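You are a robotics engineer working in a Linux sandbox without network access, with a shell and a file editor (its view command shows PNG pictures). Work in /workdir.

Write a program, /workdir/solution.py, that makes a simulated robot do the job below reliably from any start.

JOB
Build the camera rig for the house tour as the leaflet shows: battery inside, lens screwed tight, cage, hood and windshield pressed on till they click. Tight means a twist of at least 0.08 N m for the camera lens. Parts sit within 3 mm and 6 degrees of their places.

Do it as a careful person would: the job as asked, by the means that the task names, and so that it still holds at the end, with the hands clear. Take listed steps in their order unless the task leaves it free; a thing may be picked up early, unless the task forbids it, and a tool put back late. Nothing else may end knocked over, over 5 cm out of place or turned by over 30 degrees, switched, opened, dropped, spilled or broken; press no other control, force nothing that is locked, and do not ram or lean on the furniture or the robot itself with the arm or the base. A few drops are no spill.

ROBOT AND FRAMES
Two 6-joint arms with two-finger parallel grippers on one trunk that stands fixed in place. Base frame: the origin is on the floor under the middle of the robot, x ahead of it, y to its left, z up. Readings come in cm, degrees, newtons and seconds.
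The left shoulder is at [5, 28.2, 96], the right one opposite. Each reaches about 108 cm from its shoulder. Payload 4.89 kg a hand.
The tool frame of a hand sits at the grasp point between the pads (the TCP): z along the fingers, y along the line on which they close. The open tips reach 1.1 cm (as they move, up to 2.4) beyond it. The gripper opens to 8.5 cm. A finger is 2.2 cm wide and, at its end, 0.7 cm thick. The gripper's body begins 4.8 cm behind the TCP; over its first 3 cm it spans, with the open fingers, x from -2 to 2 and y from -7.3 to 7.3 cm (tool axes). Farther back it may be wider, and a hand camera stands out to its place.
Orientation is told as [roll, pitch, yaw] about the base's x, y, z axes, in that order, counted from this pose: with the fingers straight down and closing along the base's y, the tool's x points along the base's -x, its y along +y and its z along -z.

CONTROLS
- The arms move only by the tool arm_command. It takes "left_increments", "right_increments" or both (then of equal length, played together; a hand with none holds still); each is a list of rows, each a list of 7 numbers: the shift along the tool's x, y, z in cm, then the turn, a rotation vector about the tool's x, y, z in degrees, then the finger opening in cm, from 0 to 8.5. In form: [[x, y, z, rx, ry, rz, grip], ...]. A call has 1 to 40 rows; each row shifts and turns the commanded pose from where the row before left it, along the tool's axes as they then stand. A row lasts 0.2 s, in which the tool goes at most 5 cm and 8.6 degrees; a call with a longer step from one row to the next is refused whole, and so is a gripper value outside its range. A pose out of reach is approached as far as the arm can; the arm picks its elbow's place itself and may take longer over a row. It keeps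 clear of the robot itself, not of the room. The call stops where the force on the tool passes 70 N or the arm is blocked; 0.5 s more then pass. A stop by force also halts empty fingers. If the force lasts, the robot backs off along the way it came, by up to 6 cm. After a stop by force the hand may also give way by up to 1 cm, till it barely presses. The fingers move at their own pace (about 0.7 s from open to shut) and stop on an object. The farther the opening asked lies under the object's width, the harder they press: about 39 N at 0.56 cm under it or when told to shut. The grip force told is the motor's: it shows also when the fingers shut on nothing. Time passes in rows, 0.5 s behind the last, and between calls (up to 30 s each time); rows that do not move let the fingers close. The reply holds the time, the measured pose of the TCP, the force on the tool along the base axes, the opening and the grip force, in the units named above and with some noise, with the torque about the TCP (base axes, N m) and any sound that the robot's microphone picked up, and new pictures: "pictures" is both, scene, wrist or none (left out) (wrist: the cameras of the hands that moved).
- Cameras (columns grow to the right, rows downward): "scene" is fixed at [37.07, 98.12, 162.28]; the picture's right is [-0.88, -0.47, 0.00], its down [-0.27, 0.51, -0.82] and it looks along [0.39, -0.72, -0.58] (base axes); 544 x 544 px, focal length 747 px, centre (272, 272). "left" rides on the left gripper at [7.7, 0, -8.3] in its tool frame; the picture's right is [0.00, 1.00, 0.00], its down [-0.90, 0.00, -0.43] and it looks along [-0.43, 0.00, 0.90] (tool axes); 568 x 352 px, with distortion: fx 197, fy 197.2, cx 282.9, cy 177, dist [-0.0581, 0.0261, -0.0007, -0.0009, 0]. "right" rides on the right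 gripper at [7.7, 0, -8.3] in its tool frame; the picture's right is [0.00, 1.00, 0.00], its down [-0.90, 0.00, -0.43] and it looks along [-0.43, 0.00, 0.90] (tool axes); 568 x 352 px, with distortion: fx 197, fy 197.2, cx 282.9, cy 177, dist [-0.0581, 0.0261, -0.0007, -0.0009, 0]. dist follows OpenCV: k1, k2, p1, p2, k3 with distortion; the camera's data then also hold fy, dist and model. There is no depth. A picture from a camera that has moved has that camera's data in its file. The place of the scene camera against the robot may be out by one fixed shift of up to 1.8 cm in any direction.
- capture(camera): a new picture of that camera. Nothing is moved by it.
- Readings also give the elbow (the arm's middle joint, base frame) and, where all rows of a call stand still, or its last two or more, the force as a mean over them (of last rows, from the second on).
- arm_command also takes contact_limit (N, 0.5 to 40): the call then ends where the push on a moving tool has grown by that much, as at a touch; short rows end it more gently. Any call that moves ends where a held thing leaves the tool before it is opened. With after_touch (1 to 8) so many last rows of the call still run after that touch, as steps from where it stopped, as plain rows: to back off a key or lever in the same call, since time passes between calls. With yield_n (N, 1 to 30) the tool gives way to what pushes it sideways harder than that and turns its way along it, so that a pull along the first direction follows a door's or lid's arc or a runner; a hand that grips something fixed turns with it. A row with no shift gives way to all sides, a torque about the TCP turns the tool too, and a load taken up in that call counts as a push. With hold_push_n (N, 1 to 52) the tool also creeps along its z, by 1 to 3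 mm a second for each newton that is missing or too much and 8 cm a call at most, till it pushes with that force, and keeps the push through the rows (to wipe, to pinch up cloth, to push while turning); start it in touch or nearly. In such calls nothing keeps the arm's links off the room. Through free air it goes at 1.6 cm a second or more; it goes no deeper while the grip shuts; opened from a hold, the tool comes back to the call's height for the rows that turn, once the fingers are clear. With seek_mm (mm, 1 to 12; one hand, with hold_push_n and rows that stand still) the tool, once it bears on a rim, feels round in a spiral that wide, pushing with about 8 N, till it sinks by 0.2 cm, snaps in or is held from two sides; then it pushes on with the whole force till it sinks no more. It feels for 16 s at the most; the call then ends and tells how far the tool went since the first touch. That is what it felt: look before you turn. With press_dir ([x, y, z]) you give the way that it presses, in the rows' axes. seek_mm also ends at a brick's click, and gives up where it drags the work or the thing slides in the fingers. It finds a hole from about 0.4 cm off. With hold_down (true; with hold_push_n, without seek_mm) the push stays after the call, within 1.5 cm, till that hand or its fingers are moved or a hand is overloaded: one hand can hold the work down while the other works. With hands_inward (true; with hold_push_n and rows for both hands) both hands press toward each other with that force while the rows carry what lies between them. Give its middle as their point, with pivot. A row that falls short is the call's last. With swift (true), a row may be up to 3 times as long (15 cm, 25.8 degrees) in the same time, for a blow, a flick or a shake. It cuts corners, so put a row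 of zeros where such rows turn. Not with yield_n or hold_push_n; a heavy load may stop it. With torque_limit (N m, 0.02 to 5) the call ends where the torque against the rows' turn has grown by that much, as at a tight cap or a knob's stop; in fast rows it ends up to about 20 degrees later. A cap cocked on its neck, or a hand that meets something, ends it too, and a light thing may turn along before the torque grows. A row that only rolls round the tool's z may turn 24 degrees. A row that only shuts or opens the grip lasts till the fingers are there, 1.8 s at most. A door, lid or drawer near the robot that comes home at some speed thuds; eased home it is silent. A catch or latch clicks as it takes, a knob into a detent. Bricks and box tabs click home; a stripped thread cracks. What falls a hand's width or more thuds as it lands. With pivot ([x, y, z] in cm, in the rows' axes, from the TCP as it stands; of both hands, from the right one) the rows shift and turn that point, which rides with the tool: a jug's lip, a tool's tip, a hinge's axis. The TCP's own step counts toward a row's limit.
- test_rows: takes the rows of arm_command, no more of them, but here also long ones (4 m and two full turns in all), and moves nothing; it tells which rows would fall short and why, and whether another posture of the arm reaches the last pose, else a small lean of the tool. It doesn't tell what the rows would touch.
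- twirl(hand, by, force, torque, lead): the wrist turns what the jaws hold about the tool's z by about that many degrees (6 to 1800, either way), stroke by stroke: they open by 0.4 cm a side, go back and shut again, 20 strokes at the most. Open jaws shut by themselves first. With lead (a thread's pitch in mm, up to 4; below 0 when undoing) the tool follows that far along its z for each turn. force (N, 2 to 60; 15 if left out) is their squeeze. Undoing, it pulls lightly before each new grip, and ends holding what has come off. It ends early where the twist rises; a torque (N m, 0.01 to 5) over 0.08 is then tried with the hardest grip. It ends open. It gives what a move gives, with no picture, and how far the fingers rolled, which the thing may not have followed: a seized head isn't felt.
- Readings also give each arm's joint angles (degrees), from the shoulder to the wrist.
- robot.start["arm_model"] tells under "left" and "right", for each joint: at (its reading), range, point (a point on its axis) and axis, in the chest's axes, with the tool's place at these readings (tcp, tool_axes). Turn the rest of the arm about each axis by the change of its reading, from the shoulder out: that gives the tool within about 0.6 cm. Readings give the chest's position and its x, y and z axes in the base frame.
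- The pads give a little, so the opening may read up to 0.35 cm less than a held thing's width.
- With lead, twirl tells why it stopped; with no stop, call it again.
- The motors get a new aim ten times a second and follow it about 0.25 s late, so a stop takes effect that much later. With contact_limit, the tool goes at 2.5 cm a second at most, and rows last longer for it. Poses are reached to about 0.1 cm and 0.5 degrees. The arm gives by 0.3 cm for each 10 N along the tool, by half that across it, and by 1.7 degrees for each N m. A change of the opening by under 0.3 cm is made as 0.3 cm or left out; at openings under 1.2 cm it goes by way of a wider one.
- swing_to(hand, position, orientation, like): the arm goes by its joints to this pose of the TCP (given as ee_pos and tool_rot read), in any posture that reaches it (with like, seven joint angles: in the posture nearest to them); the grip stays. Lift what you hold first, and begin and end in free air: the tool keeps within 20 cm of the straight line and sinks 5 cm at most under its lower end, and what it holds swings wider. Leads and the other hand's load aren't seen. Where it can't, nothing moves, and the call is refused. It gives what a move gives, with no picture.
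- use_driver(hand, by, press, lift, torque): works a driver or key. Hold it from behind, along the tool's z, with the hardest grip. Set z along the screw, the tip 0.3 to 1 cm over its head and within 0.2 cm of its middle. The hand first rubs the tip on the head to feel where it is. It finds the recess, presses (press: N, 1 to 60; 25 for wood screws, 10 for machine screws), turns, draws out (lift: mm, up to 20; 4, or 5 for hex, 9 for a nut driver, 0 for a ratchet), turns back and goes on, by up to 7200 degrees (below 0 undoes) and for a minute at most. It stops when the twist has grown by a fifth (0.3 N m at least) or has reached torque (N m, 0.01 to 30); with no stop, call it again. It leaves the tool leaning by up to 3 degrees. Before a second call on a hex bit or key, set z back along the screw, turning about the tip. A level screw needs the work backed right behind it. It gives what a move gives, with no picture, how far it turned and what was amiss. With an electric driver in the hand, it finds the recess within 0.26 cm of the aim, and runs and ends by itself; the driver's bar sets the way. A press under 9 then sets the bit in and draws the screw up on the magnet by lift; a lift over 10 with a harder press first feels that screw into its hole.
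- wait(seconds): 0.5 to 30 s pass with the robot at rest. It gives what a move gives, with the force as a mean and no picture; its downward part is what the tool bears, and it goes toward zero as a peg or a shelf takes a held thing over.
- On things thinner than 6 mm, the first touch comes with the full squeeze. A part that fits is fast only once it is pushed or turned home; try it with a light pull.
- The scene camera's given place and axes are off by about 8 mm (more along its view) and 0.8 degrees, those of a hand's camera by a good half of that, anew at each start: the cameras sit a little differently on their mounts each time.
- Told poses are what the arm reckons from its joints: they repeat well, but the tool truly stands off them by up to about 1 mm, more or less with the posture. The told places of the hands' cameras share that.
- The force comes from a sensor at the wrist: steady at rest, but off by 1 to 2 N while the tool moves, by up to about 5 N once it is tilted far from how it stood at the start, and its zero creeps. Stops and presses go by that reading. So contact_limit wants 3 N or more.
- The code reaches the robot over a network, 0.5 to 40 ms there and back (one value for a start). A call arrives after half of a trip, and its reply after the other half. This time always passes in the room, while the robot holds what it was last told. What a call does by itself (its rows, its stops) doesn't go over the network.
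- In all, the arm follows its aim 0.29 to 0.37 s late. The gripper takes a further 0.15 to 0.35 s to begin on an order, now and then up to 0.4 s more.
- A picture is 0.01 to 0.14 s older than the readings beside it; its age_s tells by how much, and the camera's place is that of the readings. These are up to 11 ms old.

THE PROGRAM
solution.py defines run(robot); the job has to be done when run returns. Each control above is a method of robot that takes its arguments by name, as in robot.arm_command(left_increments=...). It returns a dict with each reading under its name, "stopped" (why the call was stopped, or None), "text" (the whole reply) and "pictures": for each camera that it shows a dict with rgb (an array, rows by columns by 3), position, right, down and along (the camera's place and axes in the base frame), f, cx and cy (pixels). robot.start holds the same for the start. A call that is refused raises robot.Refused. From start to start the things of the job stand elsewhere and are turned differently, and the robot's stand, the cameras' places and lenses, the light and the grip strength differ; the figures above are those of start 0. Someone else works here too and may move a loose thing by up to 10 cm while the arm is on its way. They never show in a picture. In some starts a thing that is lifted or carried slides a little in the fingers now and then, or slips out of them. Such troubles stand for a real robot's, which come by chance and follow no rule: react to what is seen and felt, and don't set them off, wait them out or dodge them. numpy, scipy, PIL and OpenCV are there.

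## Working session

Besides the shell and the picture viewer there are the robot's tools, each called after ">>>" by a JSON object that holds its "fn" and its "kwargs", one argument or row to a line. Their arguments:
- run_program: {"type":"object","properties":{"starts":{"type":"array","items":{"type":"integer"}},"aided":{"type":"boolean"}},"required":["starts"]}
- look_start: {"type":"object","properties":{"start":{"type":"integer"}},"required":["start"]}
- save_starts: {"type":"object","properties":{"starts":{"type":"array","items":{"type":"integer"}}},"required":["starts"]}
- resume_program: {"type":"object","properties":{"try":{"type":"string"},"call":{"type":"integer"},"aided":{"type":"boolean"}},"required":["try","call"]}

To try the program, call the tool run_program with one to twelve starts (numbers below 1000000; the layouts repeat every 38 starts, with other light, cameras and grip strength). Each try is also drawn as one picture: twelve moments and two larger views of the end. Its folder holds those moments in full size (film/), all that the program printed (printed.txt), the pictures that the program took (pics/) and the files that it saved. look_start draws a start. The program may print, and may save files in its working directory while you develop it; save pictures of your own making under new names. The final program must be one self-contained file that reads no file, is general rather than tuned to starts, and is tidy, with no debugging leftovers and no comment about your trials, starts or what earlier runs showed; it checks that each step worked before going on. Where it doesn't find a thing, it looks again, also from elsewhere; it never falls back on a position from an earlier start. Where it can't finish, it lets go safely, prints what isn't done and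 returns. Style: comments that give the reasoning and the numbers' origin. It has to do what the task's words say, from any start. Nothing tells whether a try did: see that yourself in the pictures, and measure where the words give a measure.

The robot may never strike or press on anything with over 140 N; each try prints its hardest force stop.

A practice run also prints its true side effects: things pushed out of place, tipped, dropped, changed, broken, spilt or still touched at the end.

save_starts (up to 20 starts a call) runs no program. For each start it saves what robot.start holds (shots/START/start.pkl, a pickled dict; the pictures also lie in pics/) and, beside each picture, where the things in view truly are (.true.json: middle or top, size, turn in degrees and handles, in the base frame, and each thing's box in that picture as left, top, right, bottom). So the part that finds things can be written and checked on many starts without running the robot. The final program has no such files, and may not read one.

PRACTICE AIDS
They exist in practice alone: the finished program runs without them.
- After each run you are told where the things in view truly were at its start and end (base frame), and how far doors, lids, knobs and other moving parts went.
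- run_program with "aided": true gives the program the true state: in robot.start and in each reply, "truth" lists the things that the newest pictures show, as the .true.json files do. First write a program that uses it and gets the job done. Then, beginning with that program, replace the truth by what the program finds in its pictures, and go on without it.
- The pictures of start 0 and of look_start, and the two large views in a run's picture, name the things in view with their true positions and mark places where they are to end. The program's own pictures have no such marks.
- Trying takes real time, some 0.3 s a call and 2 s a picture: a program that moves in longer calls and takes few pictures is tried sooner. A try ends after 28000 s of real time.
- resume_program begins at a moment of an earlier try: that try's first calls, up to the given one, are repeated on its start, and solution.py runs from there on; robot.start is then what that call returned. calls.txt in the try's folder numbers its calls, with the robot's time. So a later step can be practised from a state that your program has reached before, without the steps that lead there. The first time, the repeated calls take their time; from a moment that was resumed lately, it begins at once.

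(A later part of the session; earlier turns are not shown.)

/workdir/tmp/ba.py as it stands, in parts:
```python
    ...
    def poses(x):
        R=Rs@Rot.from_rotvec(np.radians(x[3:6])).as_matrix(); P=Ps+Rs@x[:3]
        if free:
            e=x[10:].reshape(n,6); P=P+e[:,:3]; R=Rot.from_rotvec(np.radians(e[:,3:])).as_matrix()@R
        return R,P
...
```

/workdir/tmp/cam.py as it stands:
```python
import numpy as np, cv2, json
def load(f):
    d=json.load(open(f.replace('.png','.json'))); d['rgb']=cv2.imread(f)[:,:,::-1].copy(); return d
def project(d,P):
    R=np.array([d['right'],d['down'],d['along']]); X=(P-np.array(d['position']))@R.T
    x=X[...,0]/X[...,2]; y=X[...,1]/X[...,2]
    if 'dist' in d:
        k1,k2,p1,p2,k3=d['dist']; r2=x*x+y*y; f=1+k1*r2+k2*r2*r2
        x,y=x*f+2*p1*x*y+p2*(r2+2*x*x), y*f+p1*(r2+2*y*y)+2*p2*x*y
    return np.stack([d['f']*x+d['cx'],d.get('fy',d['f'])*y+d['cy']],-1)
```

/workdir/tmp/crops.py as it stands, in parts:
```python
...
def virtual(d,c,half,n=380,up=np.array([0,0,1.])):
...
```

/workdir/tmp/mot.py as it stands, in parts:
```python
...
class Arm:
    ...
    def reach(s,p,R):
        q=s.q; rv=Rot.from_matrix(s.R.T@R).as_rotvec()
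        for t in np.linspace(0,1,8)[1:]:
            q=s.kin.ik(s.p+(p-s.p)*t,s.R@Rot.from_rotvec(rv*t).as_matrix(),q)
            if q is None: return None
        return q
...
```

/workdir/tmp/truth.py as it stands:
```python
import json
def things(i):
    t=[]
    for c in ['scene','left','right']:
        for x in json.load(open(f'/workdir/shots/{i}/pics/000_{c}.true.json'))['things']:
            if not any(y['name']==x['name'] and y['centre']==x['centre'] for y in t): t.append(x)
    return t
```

```bash
mkdir -p /workdir/src; cd /workdir; cat > src/a_base.py <<'E'
import itertools

import cv2
import numpy as np
from scipy import ndimage
from scipy.spatial import ConvexHull
from scipy.spatial.transform import Rotation

# ----------------------------------------------------------------------------------------------
# Poses: 4 x 4 matrices, lengths in cm, angles in degrees
# ----------------------------------------------------------------------------------------------

X, Y, Z = np.eye(3)
FINGERS_DOWN = np.diag([-1.0, 1.0, -1.0])       # the tool's axes at roll = pitch = yaw = 0


def unit(v):
    v = np.asarray(v, float)
    return v / np.maximum(np.linalg.norm(v, axis=-1, keepdims=True), 1e-12)


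def pose(place=(0, 0, 0), axes=None):
    T = np.eye(4)
    T[:3, 3] = place
    if axes is not None:
        T[:3, :3] = axes
    return T


def shift(x=0.0, y=0.0, z=0.0):
    return pose((x, y, z))


def turn(axis, degrees=1.0):
    """A turn about the axis; an axis that is not a unit vector scales the angle."""
    return pose(axes=cv2.Rodrigues(np.radians(degrees) * np.asarray(axis, float))[0])


def inv(T):
    return pose(-T[:3, :3].T @ T[:3, 3], T[:3, :3].T)


def apply(T, points):
    """Points (n, 3) moved by one pose, or by each of a stack of poses."""
    points = np.asarray(points, float)
    if T.ndim == 2:
        return points @ T[:3, :3].T + T[:3, 3]
    return points @ np.swapaxes(T[..., :3, :3], -1, -2) + T[..., None, :3, 3]


def turn_vector(T):
    return Rotation.from_matrix(T[..., :3, :3]).as_rotvec(degrees=True)


def angle_between(a, b):
    return np.degrees(np.arccos(np.clip((unit(a) * unit(b)).sum(-1), -1, 1)))


def angle_about(axis, a, b):
    """The signed angle from a to b, seen along the unit axis."""
    flat = (a * b).sum(-1) - (a * axis).sum(-1) * (b * axis).sum(-1)
    return np.degrees(np.arctan2((np.cross(a, b) * axis).sum(-1), flat))


def align(a, b):
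    """The shortest turn that takes direction a to direction b."""
    return turn(unit(np.cross(a, b)), angle_between(a, b))


def frame(place, z, x):
    """The pose at place with this z axis, and its x axis as near to x as can be."""
    z = unit(z)
    y = unit(np.cross(z, x))
    return pose(place, np.stack([np.cross(y, z), y, z], 1))


def blend(A, B, share):
    between = pose(A[:3, 3] + share * (B[:3, 3] - A[:3, 3]), A[:3, :3])
    return between @ turn(turn_vector(inv(A) @ B), share)


def gap(A, B):
    """The distance and the angle between two poses."""
    return np.linalg.norm(A[:3, 3] - B[:3, 3]), np.linalg.norm(turn_vector(inv(A) @ B))


def wrap(degrees):
    return (degrees + 180) % 360 - 180

E
cat > src/d_kin.py <<'E'

# ----------------------------------------------------------------------------------------------
# Kinematics
# ----------------------------------------------------------------------------------------------

JOINTS = [0, 1, 3, 4, 5, 6]     # of the seven readings the third belongs to no joint


def rotated(v, axis, degrees):
    a = np.radians(degrees)[..., None]
    along = axis * (axis * v).sum(-1, keepdims=True)
    return along + (v - along) * np.cos(a) + np.cross(axis, v) * np.sin(a)


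class Kinematics:
    """One arm as robot.start describes it: a vertical axis, three parallel ones and a wrist."""

    def __init__(self, start, side):
        model, chest = start["arm_model"][side], np.array(start["chest position"])
        self.at = np.array(model["at"])[JOINTS]
        self.low, self.high = np.array(model["range"])[JOINTS].T
        self.axes = unit(np.array(model["axis"])[JOINTS])
        self.points = np.array(model["point"])[JOINTS] + chest
        x, _, z = np.array(model["tool_axes"])
        self.tool = frame(np.array(model["tcp"]) + chest, z, x)
        self.hand_length = (self.tool[:3, 3] - self.points[4]) @ z
        self.wrist = self.tool[:3, 3] - self.hand_length * z

    def links(self, q):
        """How each of the six links has moved from its described place: (n, 6, 4, 4)."""
        q = np.atleast_2d(q)
        T, moved = np.eye(4), []
        for i in range(6):
            step = np.tile(np.eye(4), (len(q), 1, 1))
            step[:, :3, :3] = Rotation.from_rotvec(
                (q[:, i:i + 1] - self.at[i]) * self.axes[i], degrees=True).as_matrix()
            step[:, :3, 3] = self.points[i] - step[:, :3, :3] @ self.points[i]
            T = T @ step
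            moved.append(T)
        return np.stack(moved, 1)

    def forward(self, q):
        return self.links(q)[:, 5] @ self.tool

    def inverse(self, T):
        """Joint angles (n, 6) for a stack of poses, NaN where out of reach.

        Elbow and wrist stay bent the way they are at the start, so that any two solutions
        are joined by a path that meets no singular posture."""
        T = np.reshape(T, (-1, 4, 4))
        (up, n0, _, _, a5, _), (base, shoulder, elbow, pitch, _, _) = self.axes, self.points
        x, z = T[:, :3, 0], T[:, :3, 2]
        wrist = T[:, :3, 3] - self.hand_length * z
        ahead = unit(np.cross(n0, up)) * np.sign(np.cross(n0, up) @ (self.wrist - base))
        aside = (self.wrist - base) @ n0
        with np.errstate(invalid="ignore"):
            out = np.sqrt((np.cross(wrist - base, up) ** 2).sum(1) - aside ** 2)
            q1 = angle_about(up, out[:, None] * ahead + aside * n0, wrist - base)
            # With the first joint turned back, the next three make a chain in one plane.
            x, z, wrist = (rotated(v, up, -q1) for v in (x, z, wrist - base))
            axis5 = unit(np.cross(n0, z)) * np.sign(np.cross(n0, self.tool[:3, 2]) @ a5)
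            target = base + wrist - axis5 * ((self.wrist - pitch) @ a5) - shoulder
            upper, fore, target = (v - n0 * (v @ n0)[..., None]
                                   for v in (elbow - shoulder, pitch - elbow, target))
            bent = angle_about(n0, upper, fore)
            cosine = ((target ** 2).sum(1) - upper @ upper - fore @ fore) / (
                2 * np.linalg.norm(upper) * np.linalg.norm(fore))
            q3 = np.sign(bent) * np.degrees(np.arccos(cosine)) - bent
        q2 = angle_about(n0, upper + rotated(fore, n0, q3), target)
        total = angle_about(n0, a5, axis5)
        x, z = (rotated(v, n0, -total) for v in (x, z))
        q5 = angle_about(a5, self.tool[:3, 2], z)
        q6 = angle_about(self.axes[5], self.tool[:3, 0], rotated(x, a5, -q5))
        signs = [1, 1, np.sign(self.axes[2] @ n0), np.sign(self.axes[3] @ n0), 1, 1]
        q = self.at + np.stack([q1, q2, q3, total - q2 - q3, q5, q6], 1) * signs
        middle = (self.low + self.high) / 2
        q = middle + wrap(q - middle)
        q[~((q >= self.low) & (q <= self.high)).all(1)] = np.nan
        return q

E
cat > tmp/dev.py <<'E'
import sys,glob,pickle,json,time
for _f in sorted(glob.glob('/workdir/src/[a-z]_*.py')):
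    exec(compile(open(_f).read(),_f,'exec'))
np.set_printoptions(precision=2,suppress=True,linewidth=170)
def start(i): return pickle.load(open(f'/workdir/shots/{i}/start.pkl','rb'))
E
python3 - <<'E'
import sys; sys.path.insert(0,'/workdir/tmp')
from dev import *
for i in (0,34):
  for h in ('left','right'):
    k=Kinematics(start(i),h); print(k.at)
    q=np.random.uniform([-60,-30,5,-50,5,-170],[60,100,130,260,175,170],(2000,6)); q[:,4]=np.minimum(q[:,4],169)
    T=k.forward(q); t=time.time(); q2=k.inverse(T); print(time.time()-t)
    e=np.abs(q2-q).max(1); print(np.isnan(e).mean(), np.nanpercentile(e,[50,90,95]))
    ok=~np.isnan(e); print(np.abs(k.forward(q2[ok])-T[ok]).max())
E
```

```text
[  4.25  -5.3  100.85  95.61  89.99   4.27]
0.0024127960205078125
0.0245 [0.02 0.05 0.12]
0.0119107692014353
[  4.68   8.74  92.38 101.1   90.01   4.68]
0.0022776126861572266
0.0195 [0.02 0.05 0.13]
0.008641367301976288
[-7.48 17.22 80.63 97.88 90.04 -7.55]
0.002231597900390625
0.0255 [0.02 0.07 0.15]
0.015488994158388891
[-45.27 -15.89 118.18 102.29  90.   -45.27]
0.0024521350860595703
0.023 [0.01 0.03 0.05]
0.007042506947946947
```

```bash
cd /workdir; cat > tmp/hand0.py <<'E'
from dev import *
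def tool_pose(p,a): return pose(p,Rotation.from_euler('xyz',a,degrees=True).as_matrix()@FINGERS_DOWN)
class H:
    def __init__(s,robot,side,st=None):
        s.robot=robot; s.side=side; s.kin=Kinematics(st or robot.start,side); s.take(robot.start); s.grip=min(8.5,s.width)
    def take(s,r):
        h=s.side; s.r=r
        s.T=tool_pose(r[h+'_ee_pos'],r[h+'_tool_rot']); s.q=np.array(r[h+'_joint angles'])[JOINTS]
        s.width=r[h+'_width']; s.F=np.array(r[h+'_contact_force']); s.M=np.array(r[h+'_ft_torque'])
        return r
    def cmd(s,rows,**kw):
        for i in range(0,len(rows),40):
            r=s.take(s.robot.arm_command(**{s.side+'_increments':rows[i:i+40]},**kw))
            if r['stopped']: print('STOP',s.side,r['stopped']); break
        s.grip=rows[-1][6]
        return r
    def path(s,Ts,grip=None,**kw):
        rows=[]; A=s.T
        for B in Ts:
            D=inv(A)@B; rows.append([*D[:3,3].tolist(),*turn_vector(D).tolist(),s.grip if grip is None else grip]); A=B
        return s.cmd(rows,**kw)
    def line(s,T,v=3.,w=8.,**kw):
        d,a=gap(s.T,T); n=max(1,int(np.ceil(d/v)),int(np.ceil(a/w)))
        return s.path([blend(s.T,T,(i+1)/n) for i in range(n)],**kw)
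    def ok(s,T): return not np.isnan(s.kin.inverse(T)).any()
    def goto(s,T,**kw):
        q=s.kin.inverse(T)[0]
        if np.isnan(q).any(): print('unreachable',s.side); return None
        Ts=s.kin.forward(np.linspace(s.q,q,30)); g=np.array([gap(a,b) for a,b in zip(Ts,Ts[1:])]).max(0)*29
        n=int(max(g[0]/4.5,g[1]/8))+1
        Ts=list(s.kin.forward(np.linspace(s.q,q,n+1)))[1:]; Ts[-1]=T
        return s.path(Ts,**kw)
    def still(s,n=1,grip=None,**kw):
        return s.cmd([[0,0,0,0,0,0,s.grip if grip is None else grip]]*n,**kw)
    def shot(s): return s.robot.capture(camera=s.side)
E
cat > solution.py <<'E'
import sys; sys.path.insert(0,'/workdir/tmp')
from hand0 import *
def run(robot):
    A={h:H(robot,h) for h in ('left','right')}
    T={t['name']:t for t in robot.start['truth']}
    log=[]
    home={h:tool_pose([58,sg*30,104],[0,0,0]) for h,sg in (('left',1),('right',-1))}
    for h in A: A[h].goto(home[h])
    def snap(n,a,b):
        b.shot(); log.append((n,b.side,a.side,a.T.tolist(),a.width))
    def az(d): return np.array([np.cos(np.radians(d)),np.sin(np.radians(d)),0])
    def show(n,a,b,sg,rolls,dist=12,off=2.5):
        S=np.array([60,0,108.])
        Ta=frame(S,az(-sg*70),Z); c=apply(Ta,[0,0,off])
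        a.goto(pose(S+[0,sg*10,0],Ta[:3,:3])); a.line(Ta)
        for e,rs in rolls:
            Tb=frame(c,az(sg*e),Y*sg if e<30 else X)@shift(-7.7,0,8.3-dist)
            if b.goto(Tb) is None: continue
            for r in rs:
                if a.goto(Ta@turn(Z,r)) is None: continue
                a.still(2); snap(n,a,b)
                if e<30 and r==rs[0]: snap(n,a,a)
        b.goto(home[b.side]); a.goto(pose(S+[0,sg*10,0],Ta[:3,:3]))
    for h,o,names in (('left','right',[('battery pack',1.0,90),('video camera',1.0,0),('camera cage',2.0,90)]),('right','left',[('video light',1.,0),('microphone',1.0,0),('camera lens',1.0,0),('lens hood',1.,0),('foam windshield',1.5,0),('light filter',1.2,90)])):
        a,b=A[h],A[o]; sg=1 if h=='left' else -1
        for n,depth,dy in names:
            t=T[n]; c=np.array(t['centre']); top=t['foot_top_z'][1]
            yaw=(t['yaw']+90+dy+90)%180-90
            wid=t['size'][1 if dy else 0]
            tip=top-depth-(1.0 if n=='camera cage' else 0.4)
            G=tool_pose([c[0],c[1],tip+1.9],[0,0,yaw])
            if not a.ok(shift(z=6)@G): print(n,'far'); continue
            a.goto(shift(z=8)@G if a.ok(shift(z=8)@G) else shift(z=6)@G,grip=min(8.5,wid+2)); a.line(G,v=2); a.still(1,grip=0); print(n,a.width,a.r[h+'_gripper_force'])
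            G=a.T
            a.line(shift(z=6)@G); a.goto(home[h])
            show(n,a,b,sg,[(15,(0,45,90,150)),(55,(90,0,-45))],off=3)
            a.goto(home[h]); a.goto(shift(z=6)@G); a.line(shift(z=0.05)@G,v=1.5); a.still(1,grip=min(8.5,wid+2)); a.line(shift(z=6)@G); a.goto(home[h])
    json.dump(log,open('log.json','w'))
E
python3 - <<'E'
import sys; sys.path.insert(0,'/workdir/tmp')
from hand0 import *
def az(d): return np.array([np.cos(np.radians(d)),np.sin(np.radians(d)),0])
for h,o,sg in (('left','right',1),('right','left',-1)):
    ka,kb=Kinematics(start(0),h),Kinematics(start(0),o)
    S=np.array([60,0,108.]); Ta=frame(S,az(-sg*70),Z); c=apply(Ta,[0,0,3])
    print([ka.inverse(Ta@turn(Z,r)) for r in (0,90,-90)])
    for e in (15,55):
      for xx in (Y*sg,-Y*sg,X,Z,-Z):
        Tb=frame(c,az(sg*e),xx)@shift(-7.7,0,8.3-12); print(e,xx,Tb[:3,3],kb.inverse(Tb))
E
```

```text
[array([[nan, nan, nan, nan, nan, nan]]), array([[  7.14,  36.56, 108.54, 235.09,  27.14,  90.  ]]), array([[  7.14,  36.56, 108.54, 235.09,  27.14, -90.  ]])]
15 [0. 1. 0.] [ 59.45 -11.21 108.  ] [[ 19.03  27.94 127.17 245.12  94.02  90.01]]
15 [-0. -1. -0.] [ 55.46   3.66 108.  ] [[ 40.05  34.62 112.69 237.31 115.04 -89.99]]
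15 [1. 0. 0.] [ 55.46   3.66 108.  ] [[ 40.05  34.62 112.69 237.31 115.04 -89.99]]
15 [0. 0. 1.] [ 57.45  -3.78 100.3 ] [[nan nan nan nan nan nan]]
15 [-0. -0. -1.] [ 57.45  -3.78 115.7 ] [[ 30.38  20.91 119.06 229.97 105.37   0.01]]
55 [0. 1. 0.] [ 65.21 -10.27 108.  ] [[ -1.87  34.29 113.39 237.68  33.12  90.01]]
55 [-0. -1. -0.] [ 52.6   -1.43 108.  ] [[ 12.17  27.89 127.28 245.18  47.16 -89.99]]
55 [1. 0. 0.] [ 52.6   -1.43 108.  ] [[ 12.17  27.89 127.28 245.18  47.16 -89.99]]
55 [0. 0. 1.] [ 58.9   -5.85 100.3 ] [[nan nan nan nan nan nan]]
55 [-0. -0. -1.] [ 58.9   -5.85 115.7 ] [[  4.26  20.65 119.48 230.13  39.25   0.01]]
[array([[nan, nan, nan, nan, nan, nan]]), array([[  7.19,  36.58, 108.51, 235.09,  27.19, -89.99]]), array([[  7.19,  36.58, 108.51, 235.09,  27.19,  90.01]])]
15 [-0. -1. -0.] [ 59.45  11.21 108.  ] [[ 18.97  27.91 127.22 245.13  93.98  90.  ]]
15 [0. 1. 0.] [ 55.46  -3.66 108.  ] [[ 40.01  34.58 112.76 237.34 115.02 -90.  ]]
15 [1. 0. 0.] [ 55.46  -3.66 108.  ] [[ 40.01  34.58 112.76 237.34 115.02 -90.  ]]
15 [0. 0. 1.] [ 57.45   3.78 100.3 ] [[nan nan nan nan nan nan]]
15 [-0. -0. -1.] [ 57.45   3.78 115.7 ] [[ 30.33  20.87 119.12 229.98 105.33   0.  ]]
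55 [-0. -1. -0.] [ 65.21  10.27 108.  ] [[ -1.93  34.27 113.41 237.69  33.08  90.  ]]
55 [0. 1. 0.] [ 52.6    1.43 108.  ] [[ 12.1   27.87 127.33 245.19  47.11 -90.  ]]
55 [1. 0. 0.] [ 52.6    1.43 108.  ] [[ 12.1   27.87 127.33 245.19  47.11 -90.  ]]
55 [0. 0. 1.] [ 58.9    5.85 100.3 ] [[nan nan nan nan nan nan]]
55 [-0. -0. -1.] [ 58.9    5.85 115.7 ] [[  4.2   20.62 119.51 230.13  39.2    0.  ]]
```

```bash
cd /workdir; sed -i 's/Ta=frame(S,az(-sg\*70),Z)/Ta=frame(S,az(-sg*70),-Z)/; s/Y\*sg if e<30 else X/Y*sg/; s/\[(15,(0,45,90,150)),(55,(90,0,-45))\]/[(15,(-90,-45,0,90,160)),(55,(90,0,-90))]/' solution.py; grep -n "Ta=\|Tb=\|show(n" solution.py
```

```text
12:    def show(n,a,b,sg,rolls,dist=12,off=2.5):
14:        Ta=frame(S,az(-sg*70),-Z); c=apply(Ta,[0,0,off])
17:            Tb=frame(c,az(sg*e),Y*sg)@shift(-7.7,0,8.3-dist)
36:            show(n,a,b,sg,[(15,(-90,-45,0,90,160)),(55,(90,0,-90))],off=3)
```

>>> {"fn": "run_program", "kwargs": {
  "starts": [36],
  "aided": true
}}

```text
start 36: the program ran to its end; ended at 627 s after 380 calls; force stops 1, the hardest at 70 N; side effects: none; picture: runs/008_start36/film.png
truly, at the start (base frame, cm): tripod grip middle [72.3, -2.6, 79.0], turned 104.0 degrees; battery pack middle [73.0, 24.5, 77.9], turned -83.0 degrees; video camera middle [66.9, 18.2, 76.2], turned -179.0 degrees; video light middle [82.8, -21.2, 78.0], turned -15.0 degrees; light filter middle [75.4, -37.0, 77.4], turned -86.0 degrees; microphone middle [66.4, -33.1, 78.0], turned 153.0 degrees; camera cage middle [88.6, 30.6, 77.4], turned 113.0 degrees; camera lens middle [75.6, -22.7, 76.3], turned -174.0 degrees; lens hood middle [66.0, -43.4, 75.0], turned 66.0 degrees; foam windshield middle [65.2, -24.8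, 75.7], turned 100.0 degrees; parts board middle [82.0, -28.9, 75.2], turned -86.0 degrees; parts board middle [81.5, 26.4, 75.0], turned -79.0 degrees
truly, at the end (base frame, cm): tripod grip middle [72.3, -2.6, 79.0], turned 104.0 degrees; battery pack middle [73.0, 24.5, 77.9], turned -83.0 degrees; video camera middle [60.8, 19.7, 76.8], turned -19.0 degrees; video light middle [78.3, -20.2, 77.5], turned 80.0 degrees; light filter middle [75.4, -37.0, 77.4], turned -86.0 degrees; microphone middle [66.2, -33.6, 78.1], turned 163.0 degrees; camera cage middle [82.6, 29.4, 77.4], turned 109.0 degrees; camera lens middle [73.7, -28.6, 76.5], turned 126.0 degrees; lens hood middle [66.0, -43.5, 75.0], turned 53.0 degrees; foam windshield middle [65.6, -25.9, 75.7], turned 100.0 degrees; parts board middle [81.5, 26.4, 75.0], turned -79.0 degrees; parts board middle [81.9, -29.0, 75.2], turned -86.0 degrees
battery pack 1.79 39.1
video camera 5.57 37.8
STOP left stopped in row 4 (left hand): the held thing left the tool; the commanded pose is now the measured one
camera cage 4.0 39.2
STOP left stopped in row 4 (left hand): the held thing left the tool; the commanded pose is now the measured one
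video light 5.41 38.1
microphone 1.61 39.3
camera lens 3.29 38.7
STOP right stopped in row 4 (right hand): the force on the tool passed its limit at 70 N (the readings are from after the stop); the commanded pose is now the measured one
lens hood 4.05 39.2
foam windshield 1.52 38.8
light filter 0.28 33.7
```

```bash
cd /workdir; cat > tmp/show2.py <<'E'
import sys; sys.path.insert(0,'/workdir/tmp')
from cam import *
from crops import virtual
import glob
run=sys.argv[1]
log=json.load(open(run+'/log.json')); fs=sorted(glob.glob(run+'/pics/*.png'))[3:]
names=list(dict.fromkeys(l[0] for l in log)); rows=[]
for nm in names:
    ims=[]
    for f,l in zip(fs,log):
        if l[0]!=nm: continue
        T=np.array(l[3]); c=T[:3,3]+T[:3,2]*2.5
        ims.append(virtual(load(f),c,4.5,200))
    ims+=[np.zeros((200,200,3),np.uint8)]*(9-len(ims)); rows.append(np.hstack(ims))
cv2.imwrite('/workdir/tmp/a.png',np.vstack(rows)[:,:,::-1])
E
python3 tmp/show2.py runs/008_start36
```

```text
(no output)
```

View /workdir/tmp/a.png

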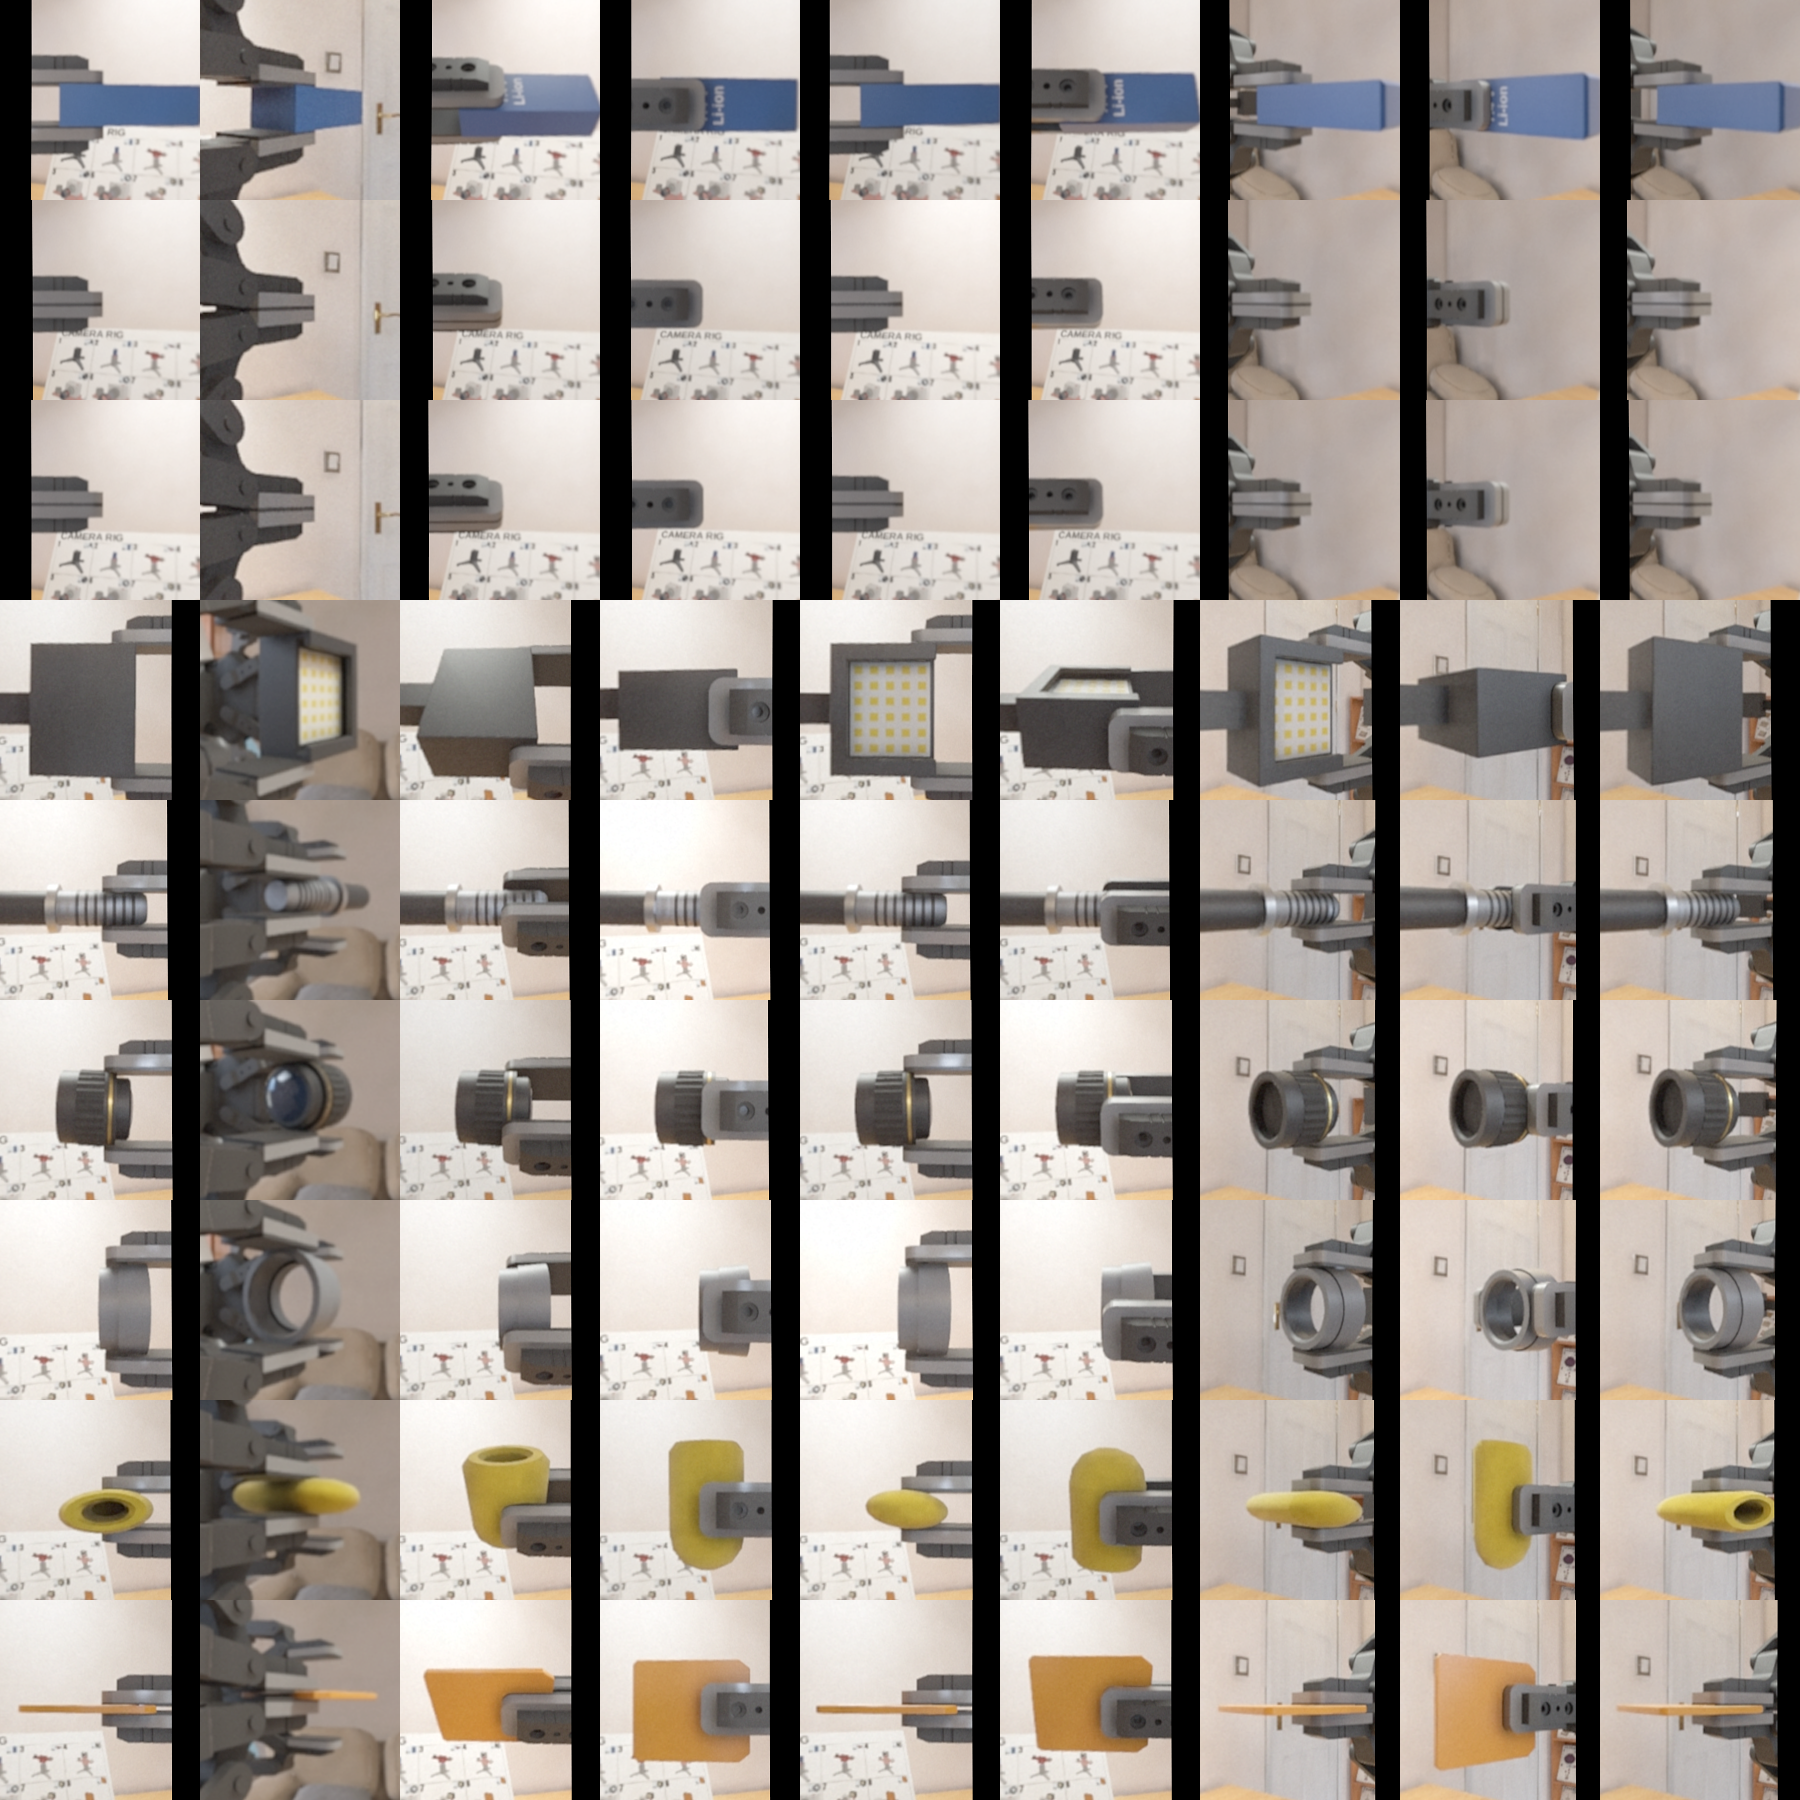

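```bash
cd /workdir; cat > tmp/show3.py <<'E'
import sys; sys.path.insert(0,'/workdir/tmp')
from cam import *
import glob
run='/workdir/runs/008_start36'
log=json.load(open(run+'/log.json')); fs=sorted(glob.glob(run+'/pics/*.png'))[3:]
def plane(nm,k,z0,z1,half,s=62):
    f,l=[(f,l) for f,l in zip(fs,log) if l[0]==nm][k]
    d=load(f); T=np.array(l[3]); v=T[:3,3]-d['position']; e=np.cross(T[:3,2],v); e/=np.linalg.norm(e)
    zz,ee=np.meshgrid(np.arange(z0,z1,1/s),np.arange(-half,half,1/s))
    m=project(d,T[:3,3]+zz[...,None]*T[:3,2]+ee[...,None]*e).astype(np.float32)
    im=(255*(cv2.remap(d['rgb'],m[...,0],m[...,1],cv2.INTER_CUBIC)/255.)**.7).astype(np.uint8)
    for z in range(int(np.ceil(z0)),int(z1)+1):
        x=int((z-z0)*s); im[::6,min(x,im.shape[1]-1)]=(255,0,0); cv2.putText(im,str(z),(x+2,12),0,.45,(255,0,0))
    for y in range(-int(half),int(half)+1):
        x=int((y+half)*s); im[min(x,im.shape[0]-1),::6]=(255,0,0)
    return im
L=[('video light',4),('video light',3),('video light',6),('microphone',0),('camera lens',0),('camera lens',6),('lens hood',0),('lens hood',6),('foam windshield',3),('light filter',3),('video camera',0),('video camera',3)]
ims=[plane(n,k,-2 if n!='video camera' else -6,8 if n!='video camera' else 4,3.3) for n,k in L]
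cv2.imwrite('/workdir/tmp/a.png',np.vstack([np.hstack(ims[i:i+3]) for i in range(0,12,3)])[:,:,::-1])
E
python3 tmp/show3.py
```

```text
(no output)
```

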